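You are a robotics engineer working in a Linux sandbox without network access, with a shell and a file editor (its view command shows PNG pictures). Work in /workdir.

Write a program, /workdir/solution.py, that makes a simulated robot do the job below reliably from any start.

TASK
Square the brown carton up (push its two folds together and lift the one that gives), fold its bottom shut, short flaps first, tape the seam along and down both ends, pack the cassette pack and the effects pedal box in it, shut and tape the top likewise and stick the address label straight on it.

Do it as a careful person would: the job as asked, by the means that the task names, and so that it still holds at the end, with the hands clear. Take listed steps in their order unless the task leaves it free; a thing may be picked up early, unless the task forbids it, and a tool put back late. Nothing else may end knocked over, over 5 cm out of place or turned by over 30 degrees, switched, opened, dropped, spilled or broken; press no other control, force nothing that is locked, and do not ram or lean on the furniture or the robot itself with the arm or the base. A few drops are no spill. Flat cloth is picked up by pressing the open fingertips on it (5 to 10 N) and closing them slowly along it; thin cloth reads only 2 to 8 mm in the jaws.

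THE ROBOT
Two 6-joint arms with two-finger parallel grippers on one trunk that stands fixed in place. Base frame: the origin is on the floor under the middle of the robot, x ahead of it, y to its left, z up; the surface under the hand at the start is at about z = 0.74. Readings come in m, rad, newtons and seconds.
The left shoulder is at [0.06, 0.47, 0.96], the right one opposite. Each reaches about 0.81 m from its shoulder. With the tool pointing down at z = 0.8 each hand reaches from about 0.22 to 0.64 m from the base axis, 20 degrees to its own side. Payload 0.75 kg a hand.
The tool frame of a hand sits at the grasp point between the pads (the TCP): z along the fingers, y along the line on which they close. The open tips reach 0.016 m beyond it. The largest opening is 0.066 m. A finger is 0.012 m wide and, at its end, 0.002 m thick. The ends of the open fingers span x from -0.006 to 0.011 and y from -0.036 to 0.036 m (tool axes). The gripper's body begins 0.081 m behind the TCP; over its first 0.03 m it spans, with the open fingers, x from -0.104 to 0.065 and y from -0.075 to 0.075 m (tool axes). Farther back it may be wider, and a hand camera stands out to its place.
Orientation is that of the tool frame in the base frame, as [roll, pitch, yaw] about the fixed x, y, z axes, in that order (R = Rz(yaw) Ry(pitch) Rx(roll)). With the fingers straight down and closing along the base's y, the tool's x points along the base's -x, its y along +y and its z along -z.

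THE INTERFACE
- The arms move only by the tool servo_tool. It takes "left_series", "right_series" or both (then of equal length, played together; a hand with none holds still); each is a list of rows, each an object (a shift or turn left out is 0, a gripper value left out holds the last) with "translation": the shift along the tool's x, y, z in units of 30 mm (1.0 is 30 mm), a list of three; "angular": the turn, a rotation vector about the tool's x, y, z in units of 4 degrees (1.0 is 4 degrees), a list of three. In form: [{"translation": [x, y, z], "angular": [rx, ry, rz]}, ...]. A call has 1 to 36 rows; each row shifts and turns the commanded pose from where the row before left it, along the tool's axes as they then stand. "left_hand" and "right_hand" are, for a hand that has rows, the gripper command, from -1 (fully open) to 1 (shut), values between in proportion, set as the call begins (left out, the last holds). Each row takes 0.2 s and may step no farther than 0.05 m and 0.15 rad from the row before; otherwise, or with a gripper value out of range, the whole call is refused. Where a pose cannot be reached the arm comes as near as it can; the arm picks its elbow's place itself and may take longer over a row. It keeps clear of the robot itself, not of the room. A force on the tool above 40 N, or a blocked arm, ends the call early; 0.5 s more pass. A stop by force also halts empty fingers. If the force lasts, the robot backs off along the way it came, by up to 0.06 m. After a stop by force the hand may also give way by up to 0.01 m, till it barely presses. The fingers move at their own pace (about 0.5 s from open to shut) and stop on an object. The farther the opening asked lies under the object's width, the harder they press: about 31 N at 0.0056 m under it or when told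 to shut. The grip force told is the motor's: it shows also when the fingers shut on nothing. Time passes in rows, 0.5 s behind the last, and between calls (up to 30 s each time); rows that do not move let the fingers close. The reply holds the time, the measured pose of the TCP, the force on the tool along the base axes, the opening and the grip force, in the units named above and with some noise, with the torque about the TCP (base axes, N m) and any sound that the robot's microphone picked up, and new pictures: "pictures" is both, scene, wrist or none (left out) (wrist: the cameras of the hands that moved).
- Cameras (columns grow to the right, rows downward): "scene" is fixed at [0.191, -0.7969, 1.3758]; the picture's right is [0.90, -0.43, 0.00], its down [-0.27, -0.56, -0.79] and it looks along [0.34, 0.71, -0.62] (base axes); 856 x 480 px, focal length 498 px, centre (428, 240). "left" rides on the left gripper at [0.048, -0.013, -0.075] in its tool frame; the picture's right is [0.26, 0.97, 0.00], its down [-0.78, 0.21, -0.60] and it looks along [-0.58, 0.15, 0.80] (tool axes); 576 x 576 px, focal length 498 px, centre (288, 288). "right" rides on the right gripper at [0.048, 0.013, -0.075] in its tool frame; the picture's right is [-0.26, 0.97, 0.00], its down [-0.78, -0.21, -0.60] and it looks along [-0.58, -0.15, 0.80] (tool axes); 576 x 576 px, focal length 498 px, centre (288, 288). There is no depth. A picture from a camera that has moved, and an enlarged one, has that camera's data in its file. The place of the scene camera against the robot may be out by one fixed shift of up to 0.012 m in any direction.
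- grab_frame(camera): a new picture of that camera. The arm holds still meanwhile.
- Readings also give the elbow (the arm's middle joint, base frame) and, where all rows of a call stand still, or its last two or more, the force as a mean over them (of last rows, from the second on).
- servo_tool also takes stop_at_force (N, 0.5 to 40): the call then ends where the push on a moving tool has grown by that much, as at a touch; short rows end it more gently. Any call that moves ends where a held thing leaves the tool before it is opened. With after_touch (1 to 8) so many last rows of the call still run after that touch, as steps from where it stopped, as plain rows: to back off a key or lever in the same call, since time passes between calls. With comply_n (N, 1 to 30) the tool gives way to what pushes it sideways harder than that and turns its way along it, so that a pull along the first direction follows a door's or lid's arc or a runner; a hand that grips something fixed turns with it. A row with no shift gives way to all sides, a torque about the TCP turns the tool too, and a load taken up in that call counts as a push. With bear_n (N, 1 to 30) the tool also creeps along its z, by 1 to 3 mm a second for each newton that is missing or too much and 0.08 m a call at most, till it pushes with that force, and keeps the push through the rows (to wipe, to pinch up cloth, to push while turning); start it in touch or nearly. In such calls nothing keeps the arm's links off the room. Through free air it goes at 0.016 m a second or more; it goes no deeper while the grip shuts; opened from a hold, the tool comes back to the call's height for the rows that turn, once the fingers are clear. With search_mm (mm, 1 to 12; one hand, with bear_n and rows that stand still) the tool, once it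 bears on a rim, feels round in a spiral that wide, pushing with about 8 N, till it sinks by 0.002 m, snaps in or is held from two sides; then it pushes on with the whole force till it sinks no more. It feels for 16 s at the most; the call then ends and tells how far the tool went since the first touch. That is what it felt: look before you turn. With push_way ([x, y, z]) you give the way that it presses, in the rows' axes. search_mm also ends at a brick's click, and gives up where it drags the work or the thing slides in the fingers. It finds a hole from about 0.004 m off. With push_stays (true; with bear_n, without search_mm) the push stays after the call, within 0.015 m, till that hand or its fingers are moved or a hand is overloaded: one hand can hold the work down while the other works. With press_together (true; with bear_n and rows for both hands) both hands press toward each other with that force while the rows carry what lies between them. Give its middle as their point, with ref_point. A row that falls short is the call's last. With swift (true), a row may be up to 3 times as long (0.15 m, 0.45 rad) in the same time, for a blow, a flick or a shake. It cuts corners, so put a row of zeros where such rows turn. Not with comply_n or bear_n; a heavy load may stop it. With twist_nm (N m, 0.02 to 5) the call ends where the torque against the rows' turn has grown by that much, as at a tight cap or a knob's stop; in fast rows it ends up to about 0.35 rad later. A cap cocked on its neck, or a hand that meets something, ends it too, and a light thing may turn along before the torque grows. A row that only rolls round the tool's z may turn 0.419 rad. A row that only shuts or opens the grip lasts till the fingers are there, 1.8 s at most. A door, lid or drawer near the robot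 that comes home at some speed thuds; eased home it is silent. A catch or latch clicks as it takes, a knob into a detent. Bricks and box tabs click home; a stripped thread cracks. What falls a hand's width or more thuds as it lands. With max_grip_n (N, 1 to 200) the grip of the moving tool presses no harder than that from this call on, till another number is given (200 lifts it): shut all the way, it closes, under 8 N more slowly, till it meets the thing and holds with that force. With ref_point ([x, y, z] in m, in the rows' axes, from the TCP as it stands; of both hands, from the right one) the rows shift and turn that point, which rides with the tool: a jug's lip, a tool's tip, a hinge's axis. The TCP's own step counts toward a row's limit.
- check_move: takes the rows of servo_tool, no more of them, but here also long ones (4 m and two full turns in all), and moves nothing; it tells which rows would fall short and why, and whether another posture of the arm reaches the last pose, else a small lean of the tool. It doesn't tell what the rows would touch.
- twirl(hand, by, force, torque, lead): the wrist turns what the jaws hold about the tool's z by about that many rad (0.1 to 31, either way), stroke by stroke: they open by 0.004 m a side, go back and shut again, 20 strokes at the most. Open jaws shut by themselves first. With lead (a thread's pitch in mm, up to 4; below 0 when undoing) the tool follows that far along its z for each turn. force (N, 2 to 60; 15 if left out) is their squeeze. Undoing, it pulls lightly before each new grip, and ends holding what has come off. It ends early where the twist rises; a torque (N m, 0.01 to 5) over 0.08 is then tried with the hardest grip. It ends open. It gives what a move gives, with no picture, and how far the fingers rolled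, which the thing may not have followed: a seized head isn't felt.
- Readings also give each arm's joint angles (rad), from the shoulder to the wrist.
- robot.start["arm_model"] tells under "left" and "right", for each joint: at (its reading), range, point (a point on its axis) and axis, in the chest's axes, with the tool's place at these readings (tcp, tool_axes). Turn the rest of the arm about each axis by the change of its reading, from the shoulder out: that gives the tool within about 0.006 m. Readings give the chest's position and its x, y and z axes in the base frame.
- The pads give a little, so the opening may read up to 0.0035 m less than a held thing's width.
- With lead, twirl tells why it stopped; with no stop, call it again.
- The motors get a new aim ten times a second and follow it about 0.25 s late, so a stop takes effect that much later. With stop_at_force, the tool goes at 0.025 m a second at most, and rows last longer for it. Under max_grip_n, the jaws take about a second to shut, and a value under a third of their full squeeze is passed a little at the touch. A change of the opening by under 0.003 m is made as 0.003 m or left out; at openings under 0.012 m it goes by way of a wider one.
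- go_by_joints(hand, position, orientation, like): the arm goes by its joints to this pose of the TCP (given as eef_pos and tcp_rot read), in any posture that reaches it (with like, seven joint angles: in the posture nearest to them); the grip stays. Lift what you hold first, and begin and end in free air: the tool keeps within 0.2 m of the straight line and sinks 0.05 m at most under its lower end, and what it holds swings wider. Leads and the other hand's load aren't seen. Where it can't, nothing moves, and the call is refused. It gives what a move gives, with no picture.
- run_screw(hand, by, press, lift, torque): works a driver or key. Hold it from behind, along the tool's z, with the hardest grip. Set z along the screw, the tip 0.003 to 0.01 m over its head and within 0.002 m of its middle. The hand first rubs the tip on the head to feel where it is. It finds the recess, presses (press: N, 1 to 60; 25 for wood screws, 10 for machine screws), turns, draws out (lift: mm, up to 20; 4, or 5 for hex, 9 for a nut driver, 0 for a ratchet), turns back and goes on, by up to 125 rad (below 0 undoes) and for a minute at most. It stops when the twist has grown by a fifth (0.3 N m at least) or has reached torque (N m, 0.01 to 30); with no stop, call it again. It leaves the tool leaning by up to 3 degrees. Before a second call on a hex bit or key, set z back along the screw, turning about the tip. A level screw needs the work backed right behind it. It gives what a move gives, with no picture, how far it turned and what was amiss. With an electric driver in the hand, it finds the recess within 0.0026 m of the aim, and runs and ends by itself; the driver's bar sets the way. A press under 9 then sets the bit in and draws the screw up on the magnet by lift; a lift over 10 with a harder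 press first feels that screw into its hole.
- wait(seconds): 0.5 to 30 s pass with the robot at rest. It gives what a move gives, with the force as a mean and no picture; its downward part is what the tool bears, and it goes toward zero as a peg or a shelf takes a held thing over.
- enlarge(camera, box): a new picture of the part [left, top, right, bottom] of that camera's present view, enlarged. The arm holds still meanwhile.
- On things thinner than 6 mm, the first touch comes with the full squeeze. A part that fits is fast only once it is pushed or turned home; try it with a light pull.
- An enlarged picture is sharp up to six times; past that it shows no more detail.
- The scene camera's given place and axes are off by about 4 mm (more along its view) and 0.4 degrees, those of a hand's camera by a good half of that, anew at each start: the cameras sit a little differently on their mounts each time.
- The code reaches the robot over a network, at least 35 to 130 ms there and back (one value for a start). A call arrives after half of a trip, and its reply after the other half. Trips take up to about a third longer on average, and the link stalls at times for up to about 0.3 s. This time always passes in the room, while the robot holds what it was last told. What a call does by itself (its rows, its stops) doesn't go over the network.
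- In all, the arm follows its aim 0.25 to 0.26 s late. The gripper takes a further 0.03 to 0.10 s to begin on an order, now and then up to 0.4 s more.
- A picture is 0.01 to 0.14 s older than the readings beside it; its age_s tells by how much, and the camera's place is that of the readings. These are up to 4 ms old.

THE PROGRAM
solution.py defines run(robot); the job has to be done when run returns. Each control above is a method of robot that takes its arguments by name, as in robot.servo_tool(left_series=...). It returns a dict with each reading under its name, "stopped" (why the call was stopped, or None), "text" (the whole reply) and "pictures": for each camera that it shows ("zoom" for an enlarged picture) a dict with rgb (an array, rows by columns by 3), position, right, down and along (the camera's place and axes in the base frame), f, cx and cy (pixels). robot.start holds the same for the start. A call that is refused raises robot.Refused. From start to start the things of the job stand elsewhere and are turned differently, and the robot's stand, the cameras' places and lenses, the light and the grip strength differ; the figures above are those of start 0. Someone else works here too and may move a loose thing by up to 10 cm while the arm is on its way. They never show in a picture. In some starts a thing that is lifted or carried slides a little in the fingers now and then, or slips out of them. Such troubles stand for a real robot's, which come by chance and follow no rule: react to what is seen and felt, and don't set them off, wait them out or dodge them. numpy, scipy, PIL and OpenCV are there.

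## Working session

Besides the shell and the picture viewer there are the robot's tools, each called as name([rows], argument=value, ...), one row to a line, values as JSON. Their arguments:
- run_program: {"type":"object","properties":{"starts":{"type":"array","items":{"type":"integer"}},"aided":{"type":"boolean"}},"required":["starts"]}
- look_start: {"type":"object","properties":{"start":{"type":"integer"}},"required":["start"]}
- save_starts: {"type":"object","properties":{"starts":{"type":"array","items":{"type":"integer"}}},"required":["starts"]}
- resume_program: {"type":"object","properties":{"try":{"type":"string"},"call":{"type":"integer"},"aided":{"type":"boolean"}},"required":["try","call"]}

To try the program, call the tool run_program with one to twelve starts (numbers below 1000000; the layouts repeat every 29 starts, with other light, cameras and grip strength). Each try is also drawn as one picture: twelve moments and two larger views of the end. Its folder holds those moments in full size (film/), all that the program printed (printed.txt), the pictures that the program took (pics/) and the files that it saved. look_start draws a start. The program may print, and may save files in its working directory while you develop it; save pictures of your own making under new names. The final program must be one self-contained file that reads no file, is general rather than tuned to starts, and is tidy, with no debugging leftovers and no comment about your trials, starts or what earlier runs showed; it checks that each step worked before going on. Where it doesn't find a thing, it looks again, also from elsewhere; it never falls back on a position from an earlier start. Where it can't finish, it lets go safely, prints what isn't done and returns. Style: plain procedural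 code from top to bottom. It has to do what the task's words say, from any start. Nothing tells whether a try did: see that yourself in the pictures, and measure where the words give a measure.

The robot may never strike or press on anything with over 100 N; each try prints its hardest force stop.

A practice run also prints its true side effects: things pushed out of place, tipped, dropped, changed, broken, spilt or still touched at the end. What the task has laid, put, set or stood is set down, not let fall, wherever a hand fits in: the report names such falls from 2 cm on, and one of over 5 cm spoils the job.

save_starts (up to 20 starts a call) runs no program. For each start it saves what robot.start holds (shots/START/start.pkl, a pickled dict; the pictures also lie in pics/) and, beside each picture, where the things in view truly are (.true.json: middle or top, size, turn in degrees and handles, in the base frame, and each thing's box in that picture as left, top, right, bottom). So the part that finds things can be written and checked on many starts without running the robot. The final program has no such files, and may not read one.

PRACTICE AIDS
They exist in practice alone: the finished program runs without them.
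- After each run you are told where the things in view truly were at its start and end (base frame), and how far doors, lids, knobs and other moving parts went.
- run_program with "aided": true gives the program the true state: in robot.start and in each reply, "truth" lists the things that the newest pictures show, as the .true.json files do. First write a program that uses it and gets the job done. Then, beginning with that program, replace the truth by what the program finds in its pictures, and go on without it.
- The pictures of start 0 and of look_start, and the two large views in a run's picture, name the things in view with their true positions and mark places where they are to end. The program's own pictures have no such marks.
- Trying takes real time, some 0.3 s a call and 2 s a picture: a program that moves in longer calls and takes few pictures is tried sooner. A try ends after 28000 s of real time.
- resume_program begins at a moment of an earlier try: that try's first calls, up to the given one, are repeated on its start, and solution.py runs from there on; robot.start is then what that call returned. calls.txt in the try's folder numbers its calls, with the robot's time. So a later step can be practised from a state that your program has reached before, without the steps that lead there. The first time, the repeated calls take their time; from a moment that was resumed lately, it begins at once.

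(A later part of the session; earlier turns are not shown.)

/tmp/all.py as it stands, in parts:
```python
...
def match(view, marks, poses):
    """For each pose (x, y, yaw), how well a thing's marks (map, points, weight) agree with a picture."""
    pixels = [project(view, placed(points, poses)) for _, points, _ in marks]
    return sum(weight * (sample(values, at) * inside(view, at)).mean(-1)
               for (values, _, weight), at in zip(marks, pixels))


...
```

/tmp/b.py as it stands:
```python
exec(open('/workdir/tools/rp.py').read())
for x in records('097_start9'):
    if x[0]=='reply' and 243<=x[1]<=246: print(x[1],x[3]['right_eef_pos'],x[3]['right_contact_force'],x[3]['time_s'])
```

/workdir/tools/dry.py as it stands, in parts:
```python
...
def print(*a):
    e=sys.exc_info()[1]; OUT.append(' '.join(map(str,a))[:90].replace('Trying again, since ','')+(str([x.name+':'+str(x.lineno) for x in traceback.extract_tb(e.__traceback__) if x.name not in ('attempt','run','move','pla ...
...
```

```bash
cd /workdir; cat f/10_base.py f/25_move.py f/90_run.py
```

```text
"""Sets up the flat carton, packs it, tapes it and labels it.

The arms and cameras are first calibrated on the leaflet. Things are then found by
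fitting their edges to the pictures, and every step is checked before the next one.
Lengths are in metres, forces in newtons, joint angles in radians and all other
angles in degrees.
"""
import re
from functools import partial
from itertools import combinations, product
from types import SimpleNamespace

import cv2
import numpy as np
from scipy.optimize import least_squares
from scipy.spatial.transform import Rotation

S = SimpleNamespace()      # what is known of the robot and of the things on the table


class Trouble(Exception):
    """A step did not work."""


# ---------------------------------------------------------------- geometry

def vec(*values):
    return np.array(values[0] if len(values) == 1 else values, float)


UP = vec(0, 0, 1)
TABLE = 0.74


def norm(v):
    return np.linalg.norm(v, axis=-1)


def unit(v):
    return v / norm(v)[..., None]


def wrap(angle, period=360):
    return (angle + period / 2) % period - period / 2


def sin(angle):
    return np.sin(np.radians(angle))


def cos(angle):
    return np.cos(np.radians(angle))


def heading(yaw):
    return vec(cos(yaw), sin(yaw), 0)


def yaw_of(v):
    return np.degrees(np.arctan2(v[1], v[0]))


def rot(rotvec):
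    return Rotation.from_rotvec(rotvec).as_matrix()


def rotvec(R):
    return Rotation.from_matrix(R).as_rotvec()


def turn(axis, angle):
    return rot(axis * np.radians(angle))


def frame(z, x):
    """The axes with this z, and with x as near to the given one as it can be."""
    z = unit(z)
    x = unit(x - z * (x @ z))
    return np.column_stack([x, np.cross(z, x), z])


def lean(side, angle):
    """The direction of fingers that point down from a hand leaning to that side."""
    return -side * sin(angle) - UP * cos(angle)


def at_height(p, z):
    return vec(p[0], p[1], z)


def between(keys, steps):
    """The rows of numbers after the first one, with steps filled in between."""
    keys = vec(keys)
    return [a + (b - a) * k / steps for a, b in zip(keys, keys[1:]) for k in range(1, steps + 1)]


def block(origin, R, low, high):
    """A box as (middle, axes, half sizes), from its corners in the given frame."""
    low, high = vec(low), vec(high)
    return origin + R @ (low + high) / 2, R, (high - low) / 2


def box_distance(points, box):
    middle, R, half = box
    out = np.abs((points - middle) @ R) - half
    return norm(np.maximum(out, 0)) + np.minimum(out.max(-1), 0)


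def balls_in(box, radius):
    """Balls (x, y, z, r) that roughly fill a box."""
    middle, R, half = box
    inner = np.maximum(half - radius * 0.75, 0)
    grid = vec(list(product(*(np.linspace(-e, e, 1 + int(np.ceil(1.6 * e / radius))) for e in inner))))
    return np.column_stack([middle + grid @ R.T, np.full(len(grid), radius)])


# ---------------------------------------------------------------- moving
# A pose is (position, axes) or (position, axes, force that the hand is to exert).

PLAY = vec(2.4, 8.2, 6.8, 2.7, 3.8, 3.5) / 1000      # how far friction keeps each joint behind its aim
SAG = vec(0, 3.6, 1.9, 12.5, 4.8, 20) / 1000         # give per N m of the arm's own weight
STIFFNESS = vec(260, 285, 300, 48, 90, 12)
NO_FORCE = np.zeros(3)
FULL_SQUEEZE = 200


def joint_signs(h):
    return vec(SIDE[h], 1, 1, SIDE[h], 1, SIDE[h])


def read_pose(h):
    return vec(S.reply[h + '_eef_pos']), Rotation.from_euler('xyz', S.reply[h + '_tcp_rot']).as_matrix()


def take_readings(reply):
    """Notes where the arms are. The coarse joint readings are refined with the pose reading."""
    S.reply = reply
    S.heard += reply.get('heard') or ''
    for h in HANDS:
        q = vec(reply[h + '_joint angles'])[[0, 1, 3, 4, 5, 6]] * joint_signs(h)
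        (p, R), (p0, R0), J = read_pose(h), tool_pose(h, q), jacobian(h, q)
        miss = np.r_[p - p0, rotvec(R @ R0.T)]
        S.q[h] = q + J.T @ np.linalg.solve(J @ J.T + np.diag([0.003] * 3 + [0.1] * 3), miss) + S.offset[h]
        S.width[h] = reply[h + '_width']


def where(h):
    return tool_pose(h, S.q[h])


def aim(h):
    return tool_pose(h, S.goal[h])


def aim_here(h):
    """Starts afresh from where the arm has got to, as the robot does after a stop."""
    S.goal[h], S.way[h], S.trim[h], S.bend[h] = S.q[h], np.zeros(6), np.zeros(6), np.zeros(6)
    S.sent[h] = tool_pose(h, command(h, S.q[h], NO_FORCE))


def command(h, q, force):
    """The posture to ask for, so that the soft joints rest at q while the hand exerts the force."""
    elbow, wrist = links(h, q)[2:]
    outward = heading(np.degrees(q[0]))
    upper, fore = (elbow - SHOULDER[h]) @ outward, (wrist - elbow) @ outward
    own = torques(h, q, UP * 7.85, vec(-0.008, 0, -0.11)) - vec(0, 10.8 * upper + 3.4 * fore, 3.4 * fore, 0, 0, 0)
    push = torques(h, q, force, S.contact[h])
    load = torques(h, q, UP * S.load[h][0], S.load[h][1])
    bend = push / STIFFNESS
    S.way[h] = np.clip(S.way[h] + (q - S.goal[h] + 0.15 * (bend - S.bend[h])) / 0.0015, -1, 1)
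    S.goal[h], S.bend[h], S.force[h] = q, bend, force
    play = PLAY + vec(0, 0.00155 * abs(own + push + load)[1], 0, 0, 0, 0)
    return q - S.offset[h] + S.trim[h] + SAG * own + bend + load / STIFFNESS + play * S.way[h]


def line(a, b, step, spin, count=1):
    """The poses after a, up to b, at most a step and a spin (degrees) apart."""
    (p, R, F), (p2, R2, F2) = (*a, NO_FORCE)[:3], (*b, NO_FORCE)[:3]
    w = rotvec(R.T @ R2)
    count = int(np.ceil(max(count, norm(p2 - p) / step, np.degrees(norm(w)) / spin, norm(F2 - F) / 2.5)))
    return [(p + (p2 - p) * t, R @ rot(w * t), F + (F2 - F) * t) for t in np.arange(1, count + 1) / count]


def through(poses, step=0.02, spin=6):
    return [pose for a, b in zip(poses, poses[1:]) for pose in line(a, b, step, spin)]


def path(h, *poses, step=0.02, spin=6):
    """The rows from the hand's present aim through the poses."""
    return through([(*aim(h), S.force[h]), *poses], step, spin)


def check_grips():
    for h in HANDS:
        if S.width[h] < 0.5 * S.gripped[h]:
            S.gripped[h] = 0
            raise Trouble(f'something slipped out of the {h} hand')


def was_stopped():
    """Tells whether the last call ended early for a harmless reason. Any other reason is trouble."""
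    stopped = S.reply['stopped']
    for h in HANDS if stopped else ():
        aim_here(h)
    check_grips()
    if stopped and 'left the tool' not in stopped:
        raise Trouble('a hand met something')
    return bool(stopped)


def as_row(a, b):
    return {'translation': (a[1].T @ (b[0] - a[0]) / 0.03).tolist(),
            'angular': (np.degrees(rotvec(a[1].T @ b[1])) / 4).tolist()}


def play(paths, grips=None, tries=6, **options):
    """Plays lists of poses, one list a hand, together. grips gives openings to go to."""
    count = max(len(poses) for poses in paths.values())
    paths = {h: poses + poses[-1:] * (count - len(poses)) for h, poses in paths.items()}
    plans = {h: follow(h, S.goal[h], poses) for h, poses in paths.items()}
    if any(plan is None for plan in plans.values()) or not tries:
        raise Trouble('a pose cannot be reached')
    resting = {h: [(*aim(h), S.force[h])] * count for h in HANDS}
    sent, steps = {h: [S.sent[h]] for h in paths}, []
    for k in range(count):
        asked = {h: tool_pose(h, command(h, plans[h][k], (*paths[h][k], NO_FORCE)[2])) for h in paths}
        parts = max(len(line(sent[h][-1], asked[h], 0.048, 8.3)) for h in paths)
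        steps += [k] * parts
        for h in paths:
            sent[h] += [pose[:2] for pose in line(sent[h][-1], asked[h], 0.048, 8.3, parts)]
            S.sent[h] = sent[h][-1]
    hands = {h + '_hand': float(np.clip(1 - 2 * width / WIDE, -1, 1)) for h, width in (grips or {}).items()}
    S.gripped.update({h: 0 for h in grips or {}})
    for k in range(0, len(steps), 36):
        rows = {h + '_series': list(map(as_row, sent[h][k:k + 36], sent[h][k + 1:])) for h in paths}
        take_readings(S.robot.servo_tool(**rows, **hands, **options))
        short = dict(re.findall(r'(left|right) hand out of reach.*?row (\d+)', S.reply['text']))
        if short and not S.reply['stopped']:
            row = k + min(map(int, short.values()))
            return fall_short({h: sent[h][row - (h in short):] for h in paths}, {h: plans[h][steps[row - 1]] for h in paths})
        if was_stopped():
            row = re.search(r'row (\d+)', S.reply['stopped'])
            done = steps[min(k + int(row[1]) - 1, len(steps) - 1) if row else k]
            rest = {h: poses[done:done + 1] + poses[done:] for h, poses in (resting | paths).items()}
            return play(rest, grips, tries - 1)


def fall_short(rest, goals):
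    """The robot has ended a move at the first of these poses. That will do if the last one is near."""
    for h, poses in rest.items():
        S.sent[h], S.goal[h] = poses[0], goals[h]
    check_grips()
    if max(norm(poses[-1][0] - poses[0][0]) for poses in rest.values()) > 0.016:
        raise Trouble('a pose cannot be reached')


def move(h, *poses, step=0.02, spin=6, grip=None):
    play({h: path(h, *poses, step=step, spin=spin)}, None if grip is None else {h: grip})


def shift(h, by, step=0.02, grip=None):
    p, R = aim(h)
    move(h, (p + by, R), step=step, grip=grip)


def grip(h, width, squeeze=FULL_SQUEEZE):
    play({h: [(*aim(h), S.force[h])] * 2}, {h: width}, max_grip_n=squeeze)


def press(h, force):
    move(h, (*aim(h), force))


def lag(h):
    """How far the point with which the hand works stays behind its aim."""
    (p, R), (p2, R2) = aim(h), where(h)
    return p - p2 + (R - R2) @ S.contact[h]


def feel(h, pose, force, most=0.015):
    """Presses on the surface that should be at the pose, and tells how far off it really is."""
    way, off = unit(force), np.zeros(3)
    while norm(off) < most:
        move(h, (pose[0] + off, pose[1], force), step=0.005)
        miss = lag(h) @ way
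        off = off - way * miss
        if miss > -0.002:
            break
    if norm(off) > most:
        raise Trouble(f'the {h} hand did not meet what it felt for')
    move(h, (pose[0] + off, pose[1], force))
    return off


def poised(point, R, x=0.0, y=0.0):
    """The pose that puts the fingertips (or a point beside them) at a place."""
    return point - R @ vec(x, y, TIP), R


def moved(pose, by):
    return (pose[0] + by, *pose[1:])


def turned(pose, point, axis, angle):
    Q = turn(axis, angle)
    return (point + Q @ (pose[0] - point), Q @ pose[1], *pose[2:])


def settle(h, tolerance=0.0015):
    """In free air: corrects what friction has left of the last move."""
    play({h: [aim(h)] * 2})
    for _ in range(3):
        if norm(lag(h)) < tolerance:
            return
        miss = S.goal[h] - S.q[h]
        S.trim[h] = S.trim[h] + np.where(miss * S.way[h] > 0, np.clip(miss, -0.015, 0.015), 0)
        S.way[h] = np.where(np.abs(miss) > 0.002, np.sign(miss), S.way[h])
        play({h: [aim(h)] * 4})


def skim(h, poses):
    """Leads the hand closely over a surface, and corrects its height after each short step."""
    sunk = 0
    for pose in poses:
        move(h, moved(pose, UP * sunk), step=0.004)
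        sunk = lag(h)[2]


def pause(seconds):
    take_readings(S.robot.wait(seconds=seconds))


def hop(h, q, splits=4):
    """One move by the joints. A move that the robot refuses is made in two halves."""
    asked = command(h, q, NO_FORCE)
    p, R = S.sent[h] = tool_pose(h, asked)
    try:
        take_readings(S.robot.go_by_joints(hand=h, position=p.tolist(),
                                           orientation=Rotation.from_matrix(R).as_euler('xyz').tolist(),
                                           like=np.insert(asked * joint_signs(h), 2, 0).tolist()))
    except S.robot.Refused:
        aim_here(h)
        if not splits:
            raise Trouble(f'the {h} arm would not take a posture')
        hop(h, (S.q[h] + q) / 2, splits - 1)
        hop(h, q, splits - 1)
    was_stopped()


def travel(h, goal):
    """Takes the arm to a posture through free air."""
    way = route(h, goal)
    if way is None:
        raise Trouble(f'there is no free way for the {h} arm')
    for end in way:
        start = S.q[h]
        aim_here(h)
        for q in np.linspace(start, end, 2 + int(np.max(np.abs(end - start) / vec(0.7, 0.5, 0.6, 1.6, 1, 3))))[1:]:
            hop(h, q)


def is_smooth(plan):
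    return plan is not None and np.abs(np.diff(plan, axis=0)).max(initial=0) < 0.6


def plans(h, poses):
    """The arrays of postures, one for each way of bending the wrist, that lead through the poses."""
    rows = [poses[0]] + through(poses, 0.03, 8)
    found = [follow(h, q, rows) for q in postures(h, *poses[0][:2])]
    return [q for q in found if is_smooth(q)]


def ease(h, plan):
    """How far a plan stays from the joint limits and from the stretched wrist."""
    return min(slack(h, plan), np.abs(plan[:, 4]).min() + 0.15, 0.35)


def approach(h, *poses, grip_to=None):
    """Travels to the first pose, in a posture from which the hand can go on through the others."""
    options = plans(h, poses)
    if not options:
        raise Trouble(f'a place is out of reach of the {h} hand')
    if grip_to is not None:
        grip(h, grip_to)
    travel(h, max(options, key=lambda q: ease(h, q) - 0.02 * np.abs(q[0] - S.q[h]).sum())[0])


def bring(h, *poses):
    """Like approach, but in a straight line where that can be done."""
    first = path(h, poses[0])
    plan = follow(h, S.goal[h], first + through(poses))
    if is_smooth(plan) and clearance(h, plan[:len(first)]).min() > 0.012:
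        move(h, poses[0], spin=4)
    else:
        approach(h, *poses)


def take_up(h, balls=(), weight=0.0, middle=NO_FORCE):
    """Notes what the hand carries (in tool axes), or that it carries nothing."""
    S.gripped[h] = S.width[h] if weight else 0
    S.carried[h], S.load[h], S.contact[h] = vec(balls).reshape(-1, 4), (weight, middle), vec(0, 0, TIP)


def in_tool(h, balls):
    p, R = where(h)
    return np.column_stack([(balls[:, :3] - p) @ R, balls[:, 3]])


# ---------------------------------------------------------------- the job

def get_to_know_the_table():
    calibrate()
    survey()
    choose_site()


def open_carton():
    attempt(square_up)
    attempt(stand_up)


def shut_and_tape():
    fold_flaps()
    attempt(tape_seam, tries=3)


def pack_goods():
    attempt(turn_over)
    for name in GOODS:
        attempt(pack, name)


def label_carton():
    attempt(take_label)
    stick_label()
    if abs(label_on_carton()[2]) > 6:
        raise Trouble('the label is not straight')
    for h in HANDS:
        park(h)


def run(robot):
    steps = [('finding the things', get_to_know_the_table), ('squaring the carton up', open_carton),
             ('shutting and taping the bottom', shut_and_tape), ('packing the goods', pack_goods),
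             ('shutting and taping the top', shut_and_tape), ('sticking the label on', label_carton)]
    wake(robot)
    for k, (_, step) in enumerate(steps):
        try:
            step()
        except Exception as trouble:
            print(f'Stopped, since {trouble}. Not done: {", ".join(name for name, _ in steps[k:])}.')
            return give_up()
    print('The carton is packed, taped and labelled.')
```

```bash
cd /workdir; cat f/62_square.py f/64_fold.py f/66_tape.py; cat b.py
```

```text
# ---------------------------------------------------------------- squaring the carton up

def lay_out():
    """Clears the table's middle, and slides the flat carton to where both hands can open it."""
    for _ in range(6):
        start, place = S.pose[CARTON], squaring_place()
        make_room(np.vstack([work_zone(squaring_moves(place)), lying_balls(place, (100, 120, 140)),
                             sliding_balls(start, place)]))
        if place is start:
            return
        twist = dragging_roll(start, place)[1]
        _, *way = reach_for(RIGHT, CARTON, lambda pose: dragging_way(pose, place, twist), WIDE)
        move(RIGHT, dragging(S.pose[CARTON], twist, 0.012), way[0], step=0.006)
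        move(RIGHT, *way[1:], step=0.013, spin=3)
        move(RIGHT, dragging(place, twist), dragging(place, twist, 0.07), step=0.015)
        note(CARTON, place)
        look_again(CARTON, RIGHT)
        if norm((S.pose[CARTON] - place) * vec(1, 1, 0.002)) < 0.008:
            return


def pin_lower_flap():
    """The left fingertips go in between the carton's layers and hold the lower one down."""
    _, table, _ = reach_for(LEFT, CARTON, lambda pose: squaring_moves(pose)[0][2], 0)
    pose = S.pose[CARTON]
    move(LEFT, moved(table, UP * 0.01), step=0.01)
    off = feel(LEFT, table, -UP * 4)
    move(LEFT, moved(pinning(pose, -0.014, 0.009), off), moved(pinning(pose, -0.01, 0.0062), off), step=0.003)
    settle(LEFT, 0.001)
    move(LEFT, moved(pinning(pose, 0.003, 0.0062), off), moved(pinning(pose, 0.009, 0.003), off), step=0.003)
    press(LEFT, -UP * 7)


def opening_angle(expected):
    """How far the lying carton is open, or None if it does not look open."""
    view, spread = close_up(at_height(S.pose[CARTON], TABLE + 0.07), 0.25), vec(0.004, 0.004, 2, 4)
    guesses = [vec(*S.pose[CARTON][:3], expected + by) for by in (-20, -10, 0, 10, 20) if expected + by > 15]
    pose, _, quality = best_fit([view], lying, guesses, spread, CARTON)
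    if quality < GOOD_FIT or pose[3] < 15:
        return None
    note_carton(pose)
    return pose[3]


def lift_fold():
    """The right hand gets under fold C, and pushes it toward fold A and up."""
    pose = S.pose[CARTON]
    start = max(pose[3] - 15, 0) if len(pose) > 3 else 0
    hover, beside = moved(lifting(pose, start, 0.17), UP * 0.05), lifting(pose, start, 0.17)
    if start:
        hover = moved(beside, heading(pose[2]) * 0.05)
    approach(RIGHT, hover, beside, *lifting_arc(pose, start, 145), grip_to=WIDE)
    if start:
        return move(RIGHT, beside, lifting(pose, start), step=0.012)
    look_again(CARTON, RIGHT)
    pose, S.contact[RIGHT] = S.pose[CARTON], vec(0, -0.034, TIP)
    move(RIGHT, moved(lifting(pose, 0, 0.165), UP * 0.01), step=0.01)
    off = feel(RIGHT, lifting(pose, 0, 0.165), -UP * 4)
    skim(RIGHT, [moved(lifting(pose, 0, radius), off + UP * 0.0017) for radius in np.linspace(0.165, 0.137, 6)])
    move(RIGHT, *lifting_arc(pose, 0, 55), step=0.006)
    take_up(RIGHT)
    if opening_angle(50) is None:
        move(RIGHT, *lifting_arc(pose, 55, 0), beside, hover, step=0.01)
        raise Trouble('the carton did not open')


def square_up():
    """Opens the carton, and folds it over so far that it springs back to a right angle."""
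    if len(S.pose[CARTON]) == 3:
        lay_out()
        park(RIGHT)
    elif S.pose[CARTON][3] > 88:
        return
    pin_lower_flap()
    lift_fold()
    angle = S.pose[CARTON][3]
    for _ in range(8):
        pose = S.pose[CARTON]
        move(RIGHT, *lifting_arc(pose, angle - 5, S.over_fold), step=0.012)
        pause(10)
        back = S.over_fold - 72
        move(RIGHT, *lifting_arc(pose, S.over_fold, back), step=0.012)
        angle = opening_angle(S.over_fold - 48)
        if angle is None:
            raise Trouble('the carton got away from the hands')
        if angle > 88.5:
            break
        S.over_fold = min(S.over_fold + max(0.65 * (90 - angle), 1.2), 150)
    shift(RIGHT, heading(pose[2]) * 0.07 + UP * 0.02)
    move(LEFT, pinning(pose, 0.008, 0.008), pinning(pose, -0.025, 0.035), step=0.008)
    draw_out(LEFT)
    park(LEFT)
    if abs(look_at_carton()[3] - 90) > 6:
        raise Trouble('the carton does not stay square')


def stand_up():
    """Stands the squared carton on its top flaps."""
    if len(S.pose[CARTON]) > 4:
        return
    poses = reach_for(RIGHT, CARTON, lambda pose: raising(pose, S.site), WIDE * 0.7)
    move(RIGHT, *poses[1:3], step=0.015)
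    settle(RIGHT)
    move(RIGHT, poses[3], step=0.008)
    close_on(RIGHT, 'carton', 0.003, 0.0025)
    shear = 90 - S.pose[CARTON][3]
    move(RIGHT, *poses[4:-1], step=0.015, spin=4)
    settle(RIGHT)
    move(RIGHT, poses[-1], step=0.005)
    S.rim = BOTTOM_UP
    note_carton(vec(*S.site, shear, 0, 0, 0, 0))
    leave_wall()
    look_at_carton(RIGHT)


# ---------------------------------------------------------------- folding the flaps

def pinch_wall(wall):
    def poses_at(pose):
        return [astride(wall, z, pose[wall]) for z in (0.11, 0.09, 0.05, -0.007)]

    _, over, *down = reach_for(RIGHT, CARTON, poses_at, 0.04)
    move(RIGHT, over)
    settle(RIGHT)
    move(RIGHT, *down, step=0.015)
    close_on(RIGHT, 'carton', 0.003, 0.0025)


def leave_wall():
    press(RIGHT, NO_FORCE)
    grip(RIGHT, 0.033)
    p, R = aim(RIGHT)
    move(RIGHT, (p + UP * 0.057, R), (p + UP * 0.117, frame(lean(R[:, 0], 12), R[:, 0])), step=0.015)


def is_at(place, tolerance):
    x, y, yaw = S.pose[CARTON][:3] - place
    return norm(vec(x, y, 0.003 * wrap(yaw))) < tolerance


def slide_to(place):
    """Slides the open carton to a place, if it is not there."""
    if is_at(place, 0.012):
        return
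    pinch_wall(NEAR)
    note_carton(vec(*place, *S.pose[CARTON][3:]))
    move(RIGHT, moved(aim(RIGHT), UP * 0.006), astride(NEAR, -0.001), astride(NEAR, -0.007), step=0.005, spin=2)
    leave_wall()
    look_at_carton(RIGHT)


def fold_end_a():
    """Creases the short flap at end A against its wall, so that it stays down. The right hand holds end B."""
    if S.pose[CARTON][END_A] > 70:
        return
    slide_to(S.site)
    pinch_wall(END_B)
    press(RIGHT, -UP * 10)
    approach(LEFT, *(creasing(*key) for key in CREASE), grip_to=WIDE)
    move(LEFT, creasing(*CREASE[1]))
    settle(LEFT)
    move(LEFT, *(creasing(*key) for key in between(CREASE[1:], 4)))
    for opening in (0.052, 0.04, 0.028, 0.016):
        grip(LEFT, opening)
        move(LEFT, creasing(0.93 * opening - 0.002, -0.032, 22, opening))
    pause(12)
    out = [(0.016, -0.032, 22), (0.045, -0.03, 22), (0.04, 0.03, 25), (0, 0.06, 35), (-0.05, 0.09, 40)]
    move(LEFT, *(creasing(*key, 0.055) for key in between(out, 3)), grip=0.055)
    leave_wall()
    if look_at_carton(LEFT, expect={END_A: 95})[END_A] < 70:
        raise Trouble('a short flap does not stay down')


def take_flap(flap):
    """The left hand pinches a long flap."""
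    def poses_at(pose):
        return [pinching(flap, -0.05, 0.075), pinching(flap, -0.012, 0.064), *swinging(flap, pose[flap], SWING)]

    _, before, on, *_ = reach_for(LEFT, CARTON, poses_at, 0.04)
    move(LEFT, before)
    settle(LEFT)
    move(LEFT, on, step=0.01)
    close_on(LEFT, 'flap', 0.003, 0.0025)


def swing(flap, start, end):
    move(LEFT, *((*pose, -UP * 6) for pose in swinging(flap, start, end)), spin=4)


def leave_flap(flap):
    pause(8)
    swing(flap, SWING, 48)
    press(LEFT, NO_FORCE)
    move(LEFT, aim(LEFT), aim(LEFT), grip=0.018)
    shift(LEFT, -aim(LEFT)[1][:, 2] * 0.075, step=0.012)
    if look_at_carton(LEFT, expect={flap: 45, END_B: 87})[flap] < 34:
        raise Trouble('a long flap springs back too far')


def fold_end_b():
    """The right hand holds the short flap at end B down while the left one folds the far flap over it."""
    if min(S.pose[CARTON][[FAR, END_B]]) > 34:
        return
    slide_to(S.site + TO_TAPING)
    take_flap(FAR)
    swing(FAR, S.pose[CARTON][FAR], 0)
    approach(RIGHT, *(poking(*key) for key in POKE), grip_to=0)
    move(RIGHT, poking(*POKE[1]))
    settle(RIGHT)
    move(RIGHT, *(poking(*key) for key in between(POKE[1:], 4)))
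    swing(FAR, 0, 45)
    move(RIGHT, *(poking(*key) for key in between(POKE[-1:] + UNPOKE, 3)))
    shift(RIGHT, -S.d * 0.04 - S.f * 0.05 + UP * 0.04)
    swing(FAR, 45, SWING)
    park(RIGHT)
    leave_flap(FAR)
    if S.pose[CARTON][END_B] < 34:
        raise Trouble('a short flap came up again')


def fold_near_flap():
    if not is_at(S.site + TO_TAPING, 0.025):
        slide_to(S.site + TO_TAPING)
        park(RIGHT)
    take_flap(NEAR)
    swing(NEAR, S.pose[CARTON][NEAR], SWING)
    leave_flap(NEAR)


def hold_shut():
    """The left hand presses both long flaps down."""
    reach_for(LEFT, CARTON, lambda pose: [holding(0.11, 0.1), holding(0.06, 0.065), holding(0.06, 0)], WIDE)
    move(LEFT, holding(0.06, 0.065))
    settle(LEFT)
    move(LEFT, holding(0.06, 0.015), step=0.008)
    move(LEFT, (*holding(0.06, 0), -UP * 15), step=0.004, grip=0.05)
    S.way_out[LEFT] = [holding(0.06, 0), holding(0.06, 0.065), holding(0.11, 0.1)]
    pose = look_at_carton(expect=None if is_taped() else {NEAR: 88, FAR: 88})
    if lag(LEFT)[2] < -0.012 or min(pose[[NEAR, FAR]]) < 60:
        raise Trouble('the long flaps do not lie flat')
    note_carton(vec(*pose[:4], 90, 90, 90, 90))


def fold_flaps():
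    attempt(fold_end_a)
    attempt(fold_end_b)
    attempt(fold_near_flap)


# ---------------------------------------------------------------- taping

def see_gun():
    """Measures how the gun sits in the right hand: it droops between the fingers, and may slide along its handle."""
    (p, R), (origin, axes), model = where(RIGHT), S.gun, gun_model()

    def seat(x):
        Q = rot(np.radians(x[3:]))
        return Q @ (origin + axes @ x[:3]), Q @ axes

    def shape(x):
        return [p + (seat(x)[0] + part @ seat(x)[1].T) @ R.T for part in model]

    views = [close_up(p + R @ (origin + axes @ ROLL), 0.16), picture(RIGHT)]
    fits = [best_fit(views, shape, [vec(slid, 0, 0, 0, droop, 0) for droop in (-16, -8, 0, 8, 16)],
                     (0.002, 0.001, 0.002, 1, 4, 1), GUN) for slid in (0, -0.007, 0.007, 0.014, 0.021)]
    x, _, quality = max(fits, key=lambda found: found[1] - 100 * abs(found[0][0]) - 0.1 * abs(found[0][4]))
    if quality < GOOD_FIT:
        raise Trouble('the tape gun is not in the hand as it should be')
    S.gun = origin, axes = seat(x)
    take_up(RIGHT, np.vstack([balls_in(box, 0.02) for box in gun_boxes(origin, axes)]), WEIGHT[GUN], origin + axes @ vec(0.04, -0.01, 0))
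    S.contact[RIGHT] = origin + axes @ ROLLER


def roll(*keys, off=NO_FORCE, step=0.005):
    move(RIGHT, *(moved(taping(*key), off) for key in keys), step=step, spin=4)


def take_gun():
    pose_at = best_gun_grip()
    pick(RIGHT, GUN, pose_at, 0.05, 0.024, [pose_at(S.pose[GUN], z) for z in (0.03, 0.12)])
    (p, R), (origin, axes) = where(RIGHT), axes_of(S.pose[GUN], GUN_HEIGHT)
    S.gun = R.T @ (origin - p), R.T @ axes
    move(RIGHT, pose_at(S.pose[GUN], 0.03), pose_at(S.pose[GUN], 0.12), step=0.012)
    see_gun()


def get_ready_to_tape():
    """The left hand holds the flaps shut, and the right one brings the gun's roller to end B."""
    if not is_at(S.site + TO_TAPING, 0.03) and not is_taped():
        fold_near_flap()
    make_room(work_zone())
    hold_shut()
    take_gun()
    approach(RIGHT, taping(-0.17, 0.09, 80), *tape_way())
    see_gun()
    roll((-0.17, 0.025, 80), (-0.15, -0.02, 110), (-0.135, -0.05, 125), step=0.01)
    settle(RIGHT)
    see_gun()


def run_tape():
    """Runs the tape up end B, along the seam and down end A, and cuts it."""
    at, r = END + ROLLER_RADIUS, ROLLER_RADIUS
    press(LEFT, -UP * 18)
    roll((-at - 0.008, -0.055, 125))
    wall = feel(RIGHT, taping(-at, -0.055, 125), S.d * 5.5, 0.025)
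    push = 5.5 + 3 * ramp(lag(RIGHT) @ S.d, 0, -0.002)          # harder if the gun still gives way in the fingers
    roll((-at, -0.055, 125, push), (-at, -0.01, 125, push, 1), (-at, -0.01, 125),
         (-at - 0.003, 0.01, 115), (-END - 0.005, 0.022, 95), (-0.098, 0.02, 80), off=wall)
    top = feel(RIGHT, moved(taping(-0.098, r, 80), wall), -UP * 7, 0.025)
    S.taped.add(S.rim)
    roll((-0.05, r, 74, 1, -7), (0.01, r, 70, 1, -7), off=wall + top)

    del S.way_out[LEFT]
    move(LEFT, holding(0.06, 0), holding(0.06, 0.008), holding(0.075, 0.02), holding(0.12, 0.03), step=0.006)
    approach(LEFT, steadying(0.045, 0.035), steadying(0, 0.01), steadying(0, 0), grip_to=0)
    move(LEFT, steadying(0, 0.01), step=0.012)
    move(LEFT, steadying(0, 0), (*steadying(0, 0), -UP * 22), step=0.005)

    roll((0.06, r, 56, 1, -9), (0.098, r, 45, 1, -9), (0.098, r, 45), (0.105, 0.024, 42), (END + 0.024, 0.02, 38),
         (at + 0.012, -0.012, 32), off=wall + top)
    wall = top + feel(RIGHT, moved(taping(at, -0.012, 32), top), -S.d * 5.5, 0.025)
    roll((at, -0.035, 28, -5.5, -1), (at, -0.055, 25, -5.5, -1), (at, -0.055, 28, -5), off=wall)
    S.heard = ''
    roll((at, -0.055, 35, -4), (at, -0.055, 55, -4), off=wall)
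    roll((at, -0.055, 55), (at + 0.015, -0.06, 55), (at + 0.028, -0.065, 55), off=wall)

    move(LEFT, steadying(0, 0), steadying(0.01, 0.025), steadying(0.08, 0.09), step=0.01)
    park(LEFT)
    roll(*TAPE_EXIT, step=0.02)
    if 'snap' not in S.heard:
        raise Trouble('the tape was not cut')


def put_gun_back():
    see_gun()
    end, _ = gun_return()
    approach(RIGHT, moved(end, UP * 0.11), end)
    see_gun()
    set_down(RIGHT, *gun_return())


def is_well_taped():
    look_at_carton()
    seam, *ends = tape_shares()
    if seam < 0.3:
        S.taped.remove(S.rim)
    return min(seam, *ends) > 0.5


def tape_seam():
    if is_taped() and is_well_taped():
        return
    attempt(get_ready_to_tape)
    run_tape()
    put_gun_back()
    park(RIGHT)
    if not is_well_taped():
        raise Trouble('the tape does not lie along the seam and down both ends')


#!/usr/bin/env python3
# b.py [-r RUN NAME[:k]] extra files   |   b.py final
import sys,glob,pickle,base64,py_compile
a=sys.argv[1:]; s=''.join(open(f).read() for f in sorted(glob.glob('/workdir/f/*.py')))
def records(run):
    f=open(glob.glob(f'/workdir/runs/{run}*')[0]+'/rec.pkl','rb')
    try:
        while True: yield pickle.load(f)
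    except EOFError: pass
if a!=['final']:
    res=''
    if a and a[0]=='-r':
        name,k=(a[2].split(':')+['0'])[:2]; got=[x for x in records(a[1]) if x[0]=='call' and x[2]==name][int(k)]
        res=base64.b64encode(pickle.dumps((got[1],got[3]))).decode(); print('resume at call',len(open(glob.glob(f'/workdir/runs/{a[1]}*')[0]+'/calls.txt').readlines())-sum(x[0]=='reply' and x[1]>got[1] for x in records(a[1])),'(own count',got[1],')'); a=a[3:]
    s+=open('/workdir/x/dev.py').read()+open('/workdir/x/hooks.py').read()+''.join(open('/workdir/'+f).read() for f in a)+f'RESUME={res!r}\n'+open('/workdir/x/dev2.py').read()
open('/workdir/solution.py','w').write(s.rstrip('\n')+'\n'); py_compile.compile('/workdir/solution.py',doraise=True)
```

```bash
cd /workdir; cat x/dev.py x/hooks.py x/dev2.py; cat tools/rp.py | head -80; ls runs | tail -20
```

```text
# ======== development wrapper
import pickle,base64,traceback,time,sys
np.set_printoptions(precision=3,suppress=True,linewidth=220)
D=SimpleNamespace(n=0,T={},Tn={},last={},depth=0,pics=0)
_log=open('log.txt','w',buffering=1); _v=open('verbose.txt','w',buffering=1)
def log(*a): print(f'[{D.n}]',*a,file=_log); print(f'[{D.n}]',*a,file=_v)
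def vlog(*a): print(f'[{D.n}]',*a,file=_v)
def state():
    d={k:v for k,v in vars(S).items() if k not in ('robot',)}
    if 'reply' in d: d['reply']={k:v for k,v in d['reply'].items() if k not in ('pictures','truth','arm_model')}
    if 'scene' in d: d['scene']=SimpleNamespace(**{**vars(d['scene']),'rgb':None})
    return d
def restore(d,robot):
    vars(S).clear(); vars(S).update(d); S.robot=robot; S.scene.rgb=np.zeros((480,856,3),np.uint8)
    vars(S).setdefault("gripped",{h:0 for h in HANDS}); S.taped=set(vars(S).get("taped",[])); vars(S).setdefault("way_out",{}); vars(S).setdefault("heard","")
class Proxy:
    def __init__(s,robot): s.rb=robot; s.start=robot.start; s.Refused=robot.Refused; s.f=open('rec.pkl','wb'); s.note(robot.start)
    def note(s,r):
        if r.get('truth'):
            D.last={t['name']:t for t in r['truth']}; D.T.update(D.last); D.Tn.update({k:D.n for k in D.last})
    def __getattr__(s,name):
        f=getattr(s.rb,name)
        def g(**k):
            D.n+=1
            try: r=f(**k)
            except s.Refused as e: vlog('  refused',name,e); raise
            s.note(r)
            rr={a:b for a,b in r.items() if a!='pictures'}; rr['pictures']={a:{**b,'rgb':cv2.imencode('.png',b['rgb'],[cv2.IMWRITE_PNG_COMPRESSION,1])[1]} for a,b in (r.get('pictures') or {}).items()}
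            pickle.dump(('reply',D.n,name,rr),s.f); s.f.flush()
            ex=[l for l in r['text'].split('\n') if l.startswith('heard') or 'out of reach' in l]
            if ex or r.get('stopped'): (vlog if (not r.get('stopped') and all(set(x[6:].replace(',',' ').split())<={'rip'} for x in ex)) else log)('  !!',name,(r.get('stopped') or '')[:70],*[x[:130] for x in ex])
            return r
        return g
def _snap(name):
    f=globals()[name]
    def g(*a,**k):
        try: pickle.dump(('call',D.n,name,pickle.dumps((a,k,state(),D.T))),S.robot.f)
        except Exception as e: pickle.dump(('call',D.n,name,pickle.dumps(((),{},state(),D.T))),S.robot.f)
        S.robot.f.flush(); quiet=name in QUIET
        (vlog if quiet else log)(' '*D.depth+'>',name,*[x for x in a if isinstance(x,(str,int,float))]); D.depth+=1
        try: r=f(*a,**k)
        except Trouble as e:
            if not getattr(e,'seen',0): e.seen=1; log(' '*D.depth+'TROUBLE',e,[x.name+':'+str(x.lineno) for x in traceback.extract_tb(e.__traceback__) if x.name!='g'])
            raise
        finally: D.depth-=1
        if name in AFTER: r=AFTER[name](r,*a,**k)
        return r
    globals()[name]=g
_play=play
def play(paths,*a,**k):
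    try: return _play(paths,*a,**k)
    finally:
        fr=[x for x in traceback.extract_stack()[:-1] if x.name not in ('move','grip','press','shift','g')][-1]
        for h in paths: vlog('   ',fr.name,fr.lineno,h[0],where(h)[0],'lag',(lag(h)*1000).round(1),'F',S.force[h].round(0),vec(S.reply[h+'_contact_force']).round(0),'w',round(S.width[h]*1000,1))
QUIET=set(); AFTER={}; TRACE=[]
TN={'carton':'brown carton','cassette pack':'cassette pack','effects pedal box':'effects pedal box','label':'address label','tape gun':'red tape gun'}
def tpose(name):
    t=D.T.get(TN[name]); return None if t is None else vec(*t['centre'][:2],t['yaw']-(90 if name==LABEL else 0))
def tc():
    t=D.last.get('brown carton'); s=f"{t['centre']} yaw {t['yaw']} tilt {t['tilt']}" if t else '-'
    return s+' '+' '.join(''.join(w[0] for w in n.split()[2:4])+'='+str(round(x['now'])) for n,x in sorted(D.last.items()) if 'now' in x)
def snap(c,r=0.22,tag=''): v=close_up(c,r); log('   T',tag,tc()); return v
TRACE='''calibrate solve_calibration survey choose_site lay_out carry pin_lower_flap lift_fold square_up stand_up slide_to pinch_wall fold_end_a fold_end_b fold_near_flap hold_shut take_gun get_ready_to_tape run_tape put_gun_back
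turn_over bring_near pack take_label stick_label let_go check_table open_carton shut_and_tape pack_goods label_carton tape_seam look_again look_at_carton locate opening_angle see_gun feel pick set_down'''.split()
QUIET={'look_again','look_at_carton','opening_angle','see_gun','feel','pick','set_down','solve_calibration'}
_fit=fit
def fit(*a,**k): r=_fit(*a,**k); D.q=r[2]; return r
_bfit=best_fit
def best_fit(*a,**k): r=_bfit(*a,**k); D.q=r[2]; return r
def _cal(r,*a): log('  off',np.degrees(r[0][LEFT]).round(1),np.degrees(r[0][RIGHT]).round(1)); return r
def perr(name):
    t=tpose(name); x=S.pose[name]
    return '?' if t is None else vec((x[0]-t[0])*1000,(x[1]-t[1])*1000,wrap(x[2]-t[2],180 if name in GOODS else 360)).round(1)
def _look(r,name,*a): log('      see',name[:8],S.pose[name],'err',perr(name),f'q{D.q:.2f}'); return r
def tcs():
    t=D.last.get('brown carton'); x=S.pose[CARTON]
    if not t: return '-'
    g=lambda k:round(D.last['brown carton '+k]['now']) if 'brown carton '+k in D.last else None
    end='bottom' if len(x)==4 or S.rim==BOTTOM_UP else 'top'
    c=vec(t['centre'][:2]); k=180 if len(x)>4 else 360
    if len(x)>4: y=heading(x[2]-90)[:2]; e=c-x[:2]; e=e-y*np.sign(e@y)*HALF_SHORT if abs(e@y)>0.04 else e
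    else: e=c-x[:2]
    return f"err {(-e*1000).round(0)} {wrap(x[2]-t['yaw'],k):.0f} z{t['centre'][2]} tilt{t['tilt']} lw{g('left wall')} "+(' '.join(f"{w[0]}{g(w+' '+end+' flap')}" for w in ('front','left','back','right')) if len(x)>4 else '')
def _lc(r,*a,**k): x=S.pose[CARTON]; log('      carton',x[:2],x[2:].round(0),f'q{D.q:.2f}',tcs()); return r
def _oa(r,*a): log('      angle',r and round(r,1),'over',round(S.over_fold,1),f'q{D.q:.2f}',tcs()); return r
def _gun(r):
    t=D.last.get('red tape gun'); p,R=where(RIGHT)
    log('      gun psi',np.degrees(np.arctan2(S.gun[1][2,0],abs(S.gun[1][0,0]))).round(1),(S.contact[RIGHT]*1000).round(),f'q{D.q:.2f}','err',t and ((p+R@S.gun[0]-t['centre'])*1000).round()); return r
def _feel(r,h,*a,**k): log('      feel',h,(r*1000).round(1),'lag',(lag(h)*1000).round(1)); return r
def _site(r): log('      site',S.site,'edges',round(S.near_edge,3),round(S.left_edge,3),*[f'{n[:3]} {perr(n)}' for n in TN]); return r
AFTER.update(solve_calibration=_cal,look_again=_look,look_at_carton=_lc,opening_angle=_oa,see_gun=_gun,feel=_feel,choose_site=_site)
def _val(tag):
    def f(r,*a,**k): log('      ',tag,np.round(np.array(r,float),2)); return r
    return f
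AFTER.update(tape_shares=_val('tape'),is_packed=_val('packed')); TRACE+=['tape_shares','is_packed']; QUIET|={'tape_shares','is_packed'}
AFTER.update(label_on_carton=lambda r:(log('       label',vec(r)*vec(1000,1000,1)),r)[1]); TRACE+=['label_on_carton']; QUIET|={'label_on_carton'}
_gu=give_up
def give_up(): log('GAVE',traceback.format_exc()[-900:] if not isinstance(sys.exc_info()[1],Trouble) else ''); _gu()
_np=new_place
def new_place(name,zone,use=None): r=_np(name,zone,use); log('      place',name[:3],use and use.__name__,round(r[0]*1000),r[1]); return r
_ls=label_skew
def label_skew(): r=_ls(); log('      skew',r); return r
for _n in TRACE:
    if _n in globals(): _snap(_n)
_run=globals().get('dev_run') or run
def run(robot):
    t=time.process_time(); p=Proxy(robot)
    if RESUME:
        D.n,blob=pickle.loads(base64.b64decode(RESUME)); D.args,_,d,D.T=pickle.loads(blob); restore(d,p)
    try: _run(p)
    except Trouble as e: log("GAVE UP",e)
    except Exception: log(traceback.format_exc()[-700:])
    try: pickle.dump(('call',D.n,'END',pickle.dumps(((),{},state(),D.T))),p.f); p.f.flush()
    except Exception: pass
    log('END cpu',round(time.process_time()-t))
# offline replay helpers
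import glob,pickle,json,os,sys,time
exec(''.join(open(f).read() for f in sorted(glob.glob('/workdir/f/*.py'))))
np.set_printoptions(precision=3,suppress=True,linewidth=220)
def records(run):
    f=open(glob.glob(f'/workdir/runs/{run}*')[0]+'/rec.pkl','rb'); out=[]
    try:
        while True: out.append(pickle.load(f))
    except (EOFError,pickle.UnpicklingError): pass
    return out
def decode(r): return {**r,'pictures':{a:{**b,'rgb':cv2.imdecode(b['rgb'],1)} for a,b in r['pictures'].items()}}
class Done(Exception): pass
class Replay:
    class Refused(Exception): pass
    def __init__(s,recs,n): s.r={x[1]:x for x in recs if x[0]=='reply'}; s.n=n; s.T={}
    def __getattr__(s,name):
        def g(**k):
            s.n+=1; s.k=k
            if s.n not in s.r or s.r[s.n][2]!=name: raise Done(f'{s.n} {name}')
            r=decode(s.r[s.n][3]); s.T.update({t['name']:t for t in r.get('truth',[])}); return r
        return g
def at(recs,name,k=0):
    x=[x for x in recs if x[0]=='call' and x[2]==name][k]; a,kw,d,T=pickle.loads(x[3])
    vars(S).clear(); vars(S).update(d); vars(S).setdefault('heard',''); S.robot=Replay(recs,x[1]); S.robot.T=T; S.scene.rgb=np.zeros((480,856,3),np.uint8); return a,kw
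def save(p,rgb): cv2.imwrite(p,np.ascontiguousarray(rgb[:,:,::-1]))
def tile(ims,cols,w,path='/workdir/view/a.png'):
    ims=[cv2.resize(i,(w,int(i.shape[0]*w/i.shape[1])),interpolation=cv2.INTER_AREA) for i in ims]; rows=[]
    for k in range(0,len(ims),cols):
        r=ims[k:k+cols]; H=max(i.shape[0] for i in r); rows.append(np.hstack([np.pad(i,((0,H-i.shape[0]),(0,0),(0,0))) for i in r]+[np.zeros((H,w*(cols-len(r)),3),np.uint8)]))
    save(path,np.vstack(rows))
TN={'carton':'brown carton','cassette pack':'cassette pack','effects pedal box':'effects pedal box','label':'address label','tape gun':'red tape gun'}
def tpose(T,name):
    t=T.get(TN[name])
    return None if t is None else vec(*t['centre'][:2],t['yaw']-(90 if name==LABEL else 0))
def perr(x,t,name):
    if x is None or t is None: return None
    return vec((x[0]-t[0])*1000,(x[1]-t[1])*1000,wrap(x[2]-t[2],180 if name in GOODS else 360)).round(1)
def draw(view,shape,x,name,col=(0,255,0),im=None):
    im=np.ascontiguousarray(view.rgb.copy()) if im is None else im; e=cut_up(shape,x)(x); v=visible(view,e.mean(1),shape(x)[0],name)
    for a,b in project(view,e[v]): cv2.line(im,tuple((a*16).astype(int).tolist()),tuple(((a+(b-a)*0.6)*16).astype(int).tolist()),col,1,cv2.LINE_AA,4)
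    return im
def start_state(n):
    st=pickle.load(open(f'/workdir/shots/{n}/start.pkl','rb')); vars(S).clear(); S.rng=np.random.default_rng(0)
    for name in 'q width goal sent force way trim bend carried load contact rest pose held gripped way_out'.split(): setattr(S,name,{})
    S.offset={h:np.zeros(6) for h in HANDS}; S.camera_error={c:np.zeros(6) for c in (SCENE,LEFT,RIGHT)}; S.things={'wall':[block(np.zeros(3),np.eye(3),(0.95,-2,0),(2,2,2))]}; S.gap=0.015; S.heard=''; S.taped=set()
    take_readings(st); S.scene=view_of(st['pictures'][SCENE],SCENE)
    for h in HANDS: take_up(h); aim_here(h)
    T={}; S.table_tint={SCENE:table_tint([S.scene])}; note_leaflet(find_leaflet(S.scene)); S.near_edge,S.left_edge=table_edges(S.scene)
    for c in ('left','right','scene'): T.update({t['name']:t for t in json.load(open(f'/workdir/shots/{n}/pics/000_{c}.true.json'))['things']})
    return st,T
121_start40
122_start40
123_start40
123_start43
123_start44
123_start46
124_start40
125_start40
126_start47
126_start48
126_start50
126_start51
126_start52
126_start53
127_start53
127_start54
127_start55
127_start56
127_start57
127_start67
```

```bash
cd /workdir; for d in runs/126_* runs/127_*; do echo $d; grep -E " lower [0-9]+ " $d/verbose.txt | sed -E 's/^\[([0-9]+)\].* lower [0-9]+ (.) \[ *([-0-9.]+) +([-0-9.]+) +([-0-9.]+) *\] lag \[ *([-0-9.]+) +([-0-9.]+) +([-0-9.]+) *\] F \[[^]]*\] \[ *([-0-9.]+) +([-0-9.]+) +([-0-9.]+) *\].*/\1 \2 \8 \9 x/' > /dev/null; python3 - $d <<'E'
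import re,sys
rows=[]; last=None
for l in open(sys.argv[1]+'/verbose.txt'):
    m=re.match(r'\[(\d+)\]\s+lower \d+ (.) \[(.*?)\] lag \[(.*?)\] F \[.*?\] \[(.*?)\]',l)
    if m:
        n=int(m[1]); p=[float(x) for x in m[3].split()]; lg=[float(x) for x in m[4].split()]; F=[float(x) for x in m[5].split()]
        if last is None or n>last+2: rows.append([f'{n}{m[2]}'])
        rows[-1].append(f'{lg[2]:.0f}/{F[2]:.0f}'); last=n
for r in rows: print('  ',' '.join(r))
E
done
```

```text
runs/126_start47
   134l 1/0 -0/-0 -3/9
   388r 2/-1 2/-0 -2/2
   447l 0/-0 1/0 -1/2
   474r 1/-5 1/1
   496l -0/1 -1/-0 -2/8
   524r 0/-4 1/-4 0/1
   705r 2/0 1/0 -2/11
runs/126_start48
   365r -3/14 0/12
   375r -3/1 -12/28 -3/-11
   482r 1/-1 1/0 -4/8
runs/126_start50
   389r 0/0 1/0 -0/0
   448l 2/0 3/-1 -1/8
   480r 1/-5 -1/2
   502l 0/0 1/0 0/2
   529r -0/-4 0/-5 -2/2
   713r 0/-0 1/-0 -4/21
runs/126_start51
   378r -0/0 1/0 -1/10
   437l 0/1 -0/0 -1/8
   466r -1/-5 -1/0
   488l 1/0 -1/1 -2/8
   517r -0/-5 -1/-4 -3/1
   702r -0/1 -1/0 -2/14
runs/126_start52
   399r -1/-1 -2/-1 -6/5
   460l -0/1 0/0 -3/7
   486r 1/-5 -0/1
   508l 0/-0 -0/1 -2/4
   556l 1/1 0/-0 -2/9
   582r 2/-4 2/-5 -1/2
   764r 1/-2 1/-1 -6/16
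runs/126_start53
   173l -2/-0 -2/-1 -2/0
   459r -2/-1 -2/-0 -5/2
   517l 2/0 1/1 -2/7
   544r -2/-4 -1/0
   575l 1/-0 -0/-1 -1/3
   605r 2/-4 2/-4 0/1
   799r 2/-1 1/-1 -4/4
   909r 2/-1 -0/0 -5/5
   1017r 2/-1 1/0 -5/8
runs/127_start53
   147l 1/-0 -0/-0 1/-0 -0/-1 -1/7
   173r 2/0 2/-0 1/-0 -0/1 -4/5
   455r -1/-1 -0/-1 -1/0 -0/0 -4/6
   560r 1/0 1/-0 2/-0 2/-1 -4/5
   622l -0/-1 -0/0 1/0 1/1 -0/2
   654r -1/-5 -1/1
   717r -2/-5 -3/-4 -3/0
   906r 0/0 0/-0 -1/-0 1/0 -2/1
runs/127_start54
   142l 2/1 1/2 1/2 1/1 -2/6
   168r -0/1 -1/3 -0/3 -3/7 -5/8
   426r 2/-1 3/-1 2/-1 -1/5 -6/10
   486l -0/1 -1/0 -0/0 -0/-0 -2/10
   517r -2/-4 0/1
   542r -2/-5 -2/-4 -1/0
   725r 3/-1 3/-0 2/-1 -2/5 -6/12
runs/127_start55
   144l 0/1 0/0 1/0 -0/0 -1/3
   404r -6/-2 -2/-8 -4/-9 -5/-8 -5/-9
   467l -1/0 -1/1 -1/0 -1/1 -4/9
   499r 3/-5 0/-0
   523l 2/0 2/0 2/1 3/0 -0/9
   551r 1/-3 1/-5 -2/2
   736r 0/-1 0/-1 1/-0 0/-0 -4/1
runs/127_start56
   152l 0/0 -1/0 -1/0 -1/0 -2/6
   182l -2/0 -2/2 -2/-1 -2/0 -2/1
   425r 1/-2 0/0 1/1 -2/2 -7/7
   483l 0/-0 0/0 0/0 0/0 -2/4
   515r -0/-5 -1/1
   547l -3/1 -3/-0 -2/0 -3/0 -1/-0
   578r -1/-4 -1/-4 -2/1
   761r 2/-0 1/0 2/2 -7/8 -5/-9
runs/127_start57
   149l -1/1 -3/3 -2/3 -4/3 -5/4
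   423r 0/0 -0/1 -0/0 -2/-0 -4/8
   504l -2/-0 -2/-0 -2/0 -2/1 -3/3
   532r -2/-5 1/-0
   556l -1/0 -1/1 -1/0 -0/-0 -3/7
   585r 0/-4 0/-4 -0/-0
   766r -1/0 0/-0 1/1 -3/18 0/17
   779r -2/0 -2/0 -2/1 -3/0 -8/25
runs/127_start67
   138l -2/-0 -1/0 -1/-0 0/1 -1/3
   401r -2/-1 -3/-1 -3/-1 -2/0 -2/-1
   465l 0/-0 -1/1 -2/0 -1/0 -2/3
   492r 1/-4 -1/0
   518l -2/-1 -3/-0 -3/-1 -1/-1 -2/0
   547r 3/-5 3/-4 2/2
   750r -2/-0 -1/-0 -2/-0 -2/-0 -5/14
```

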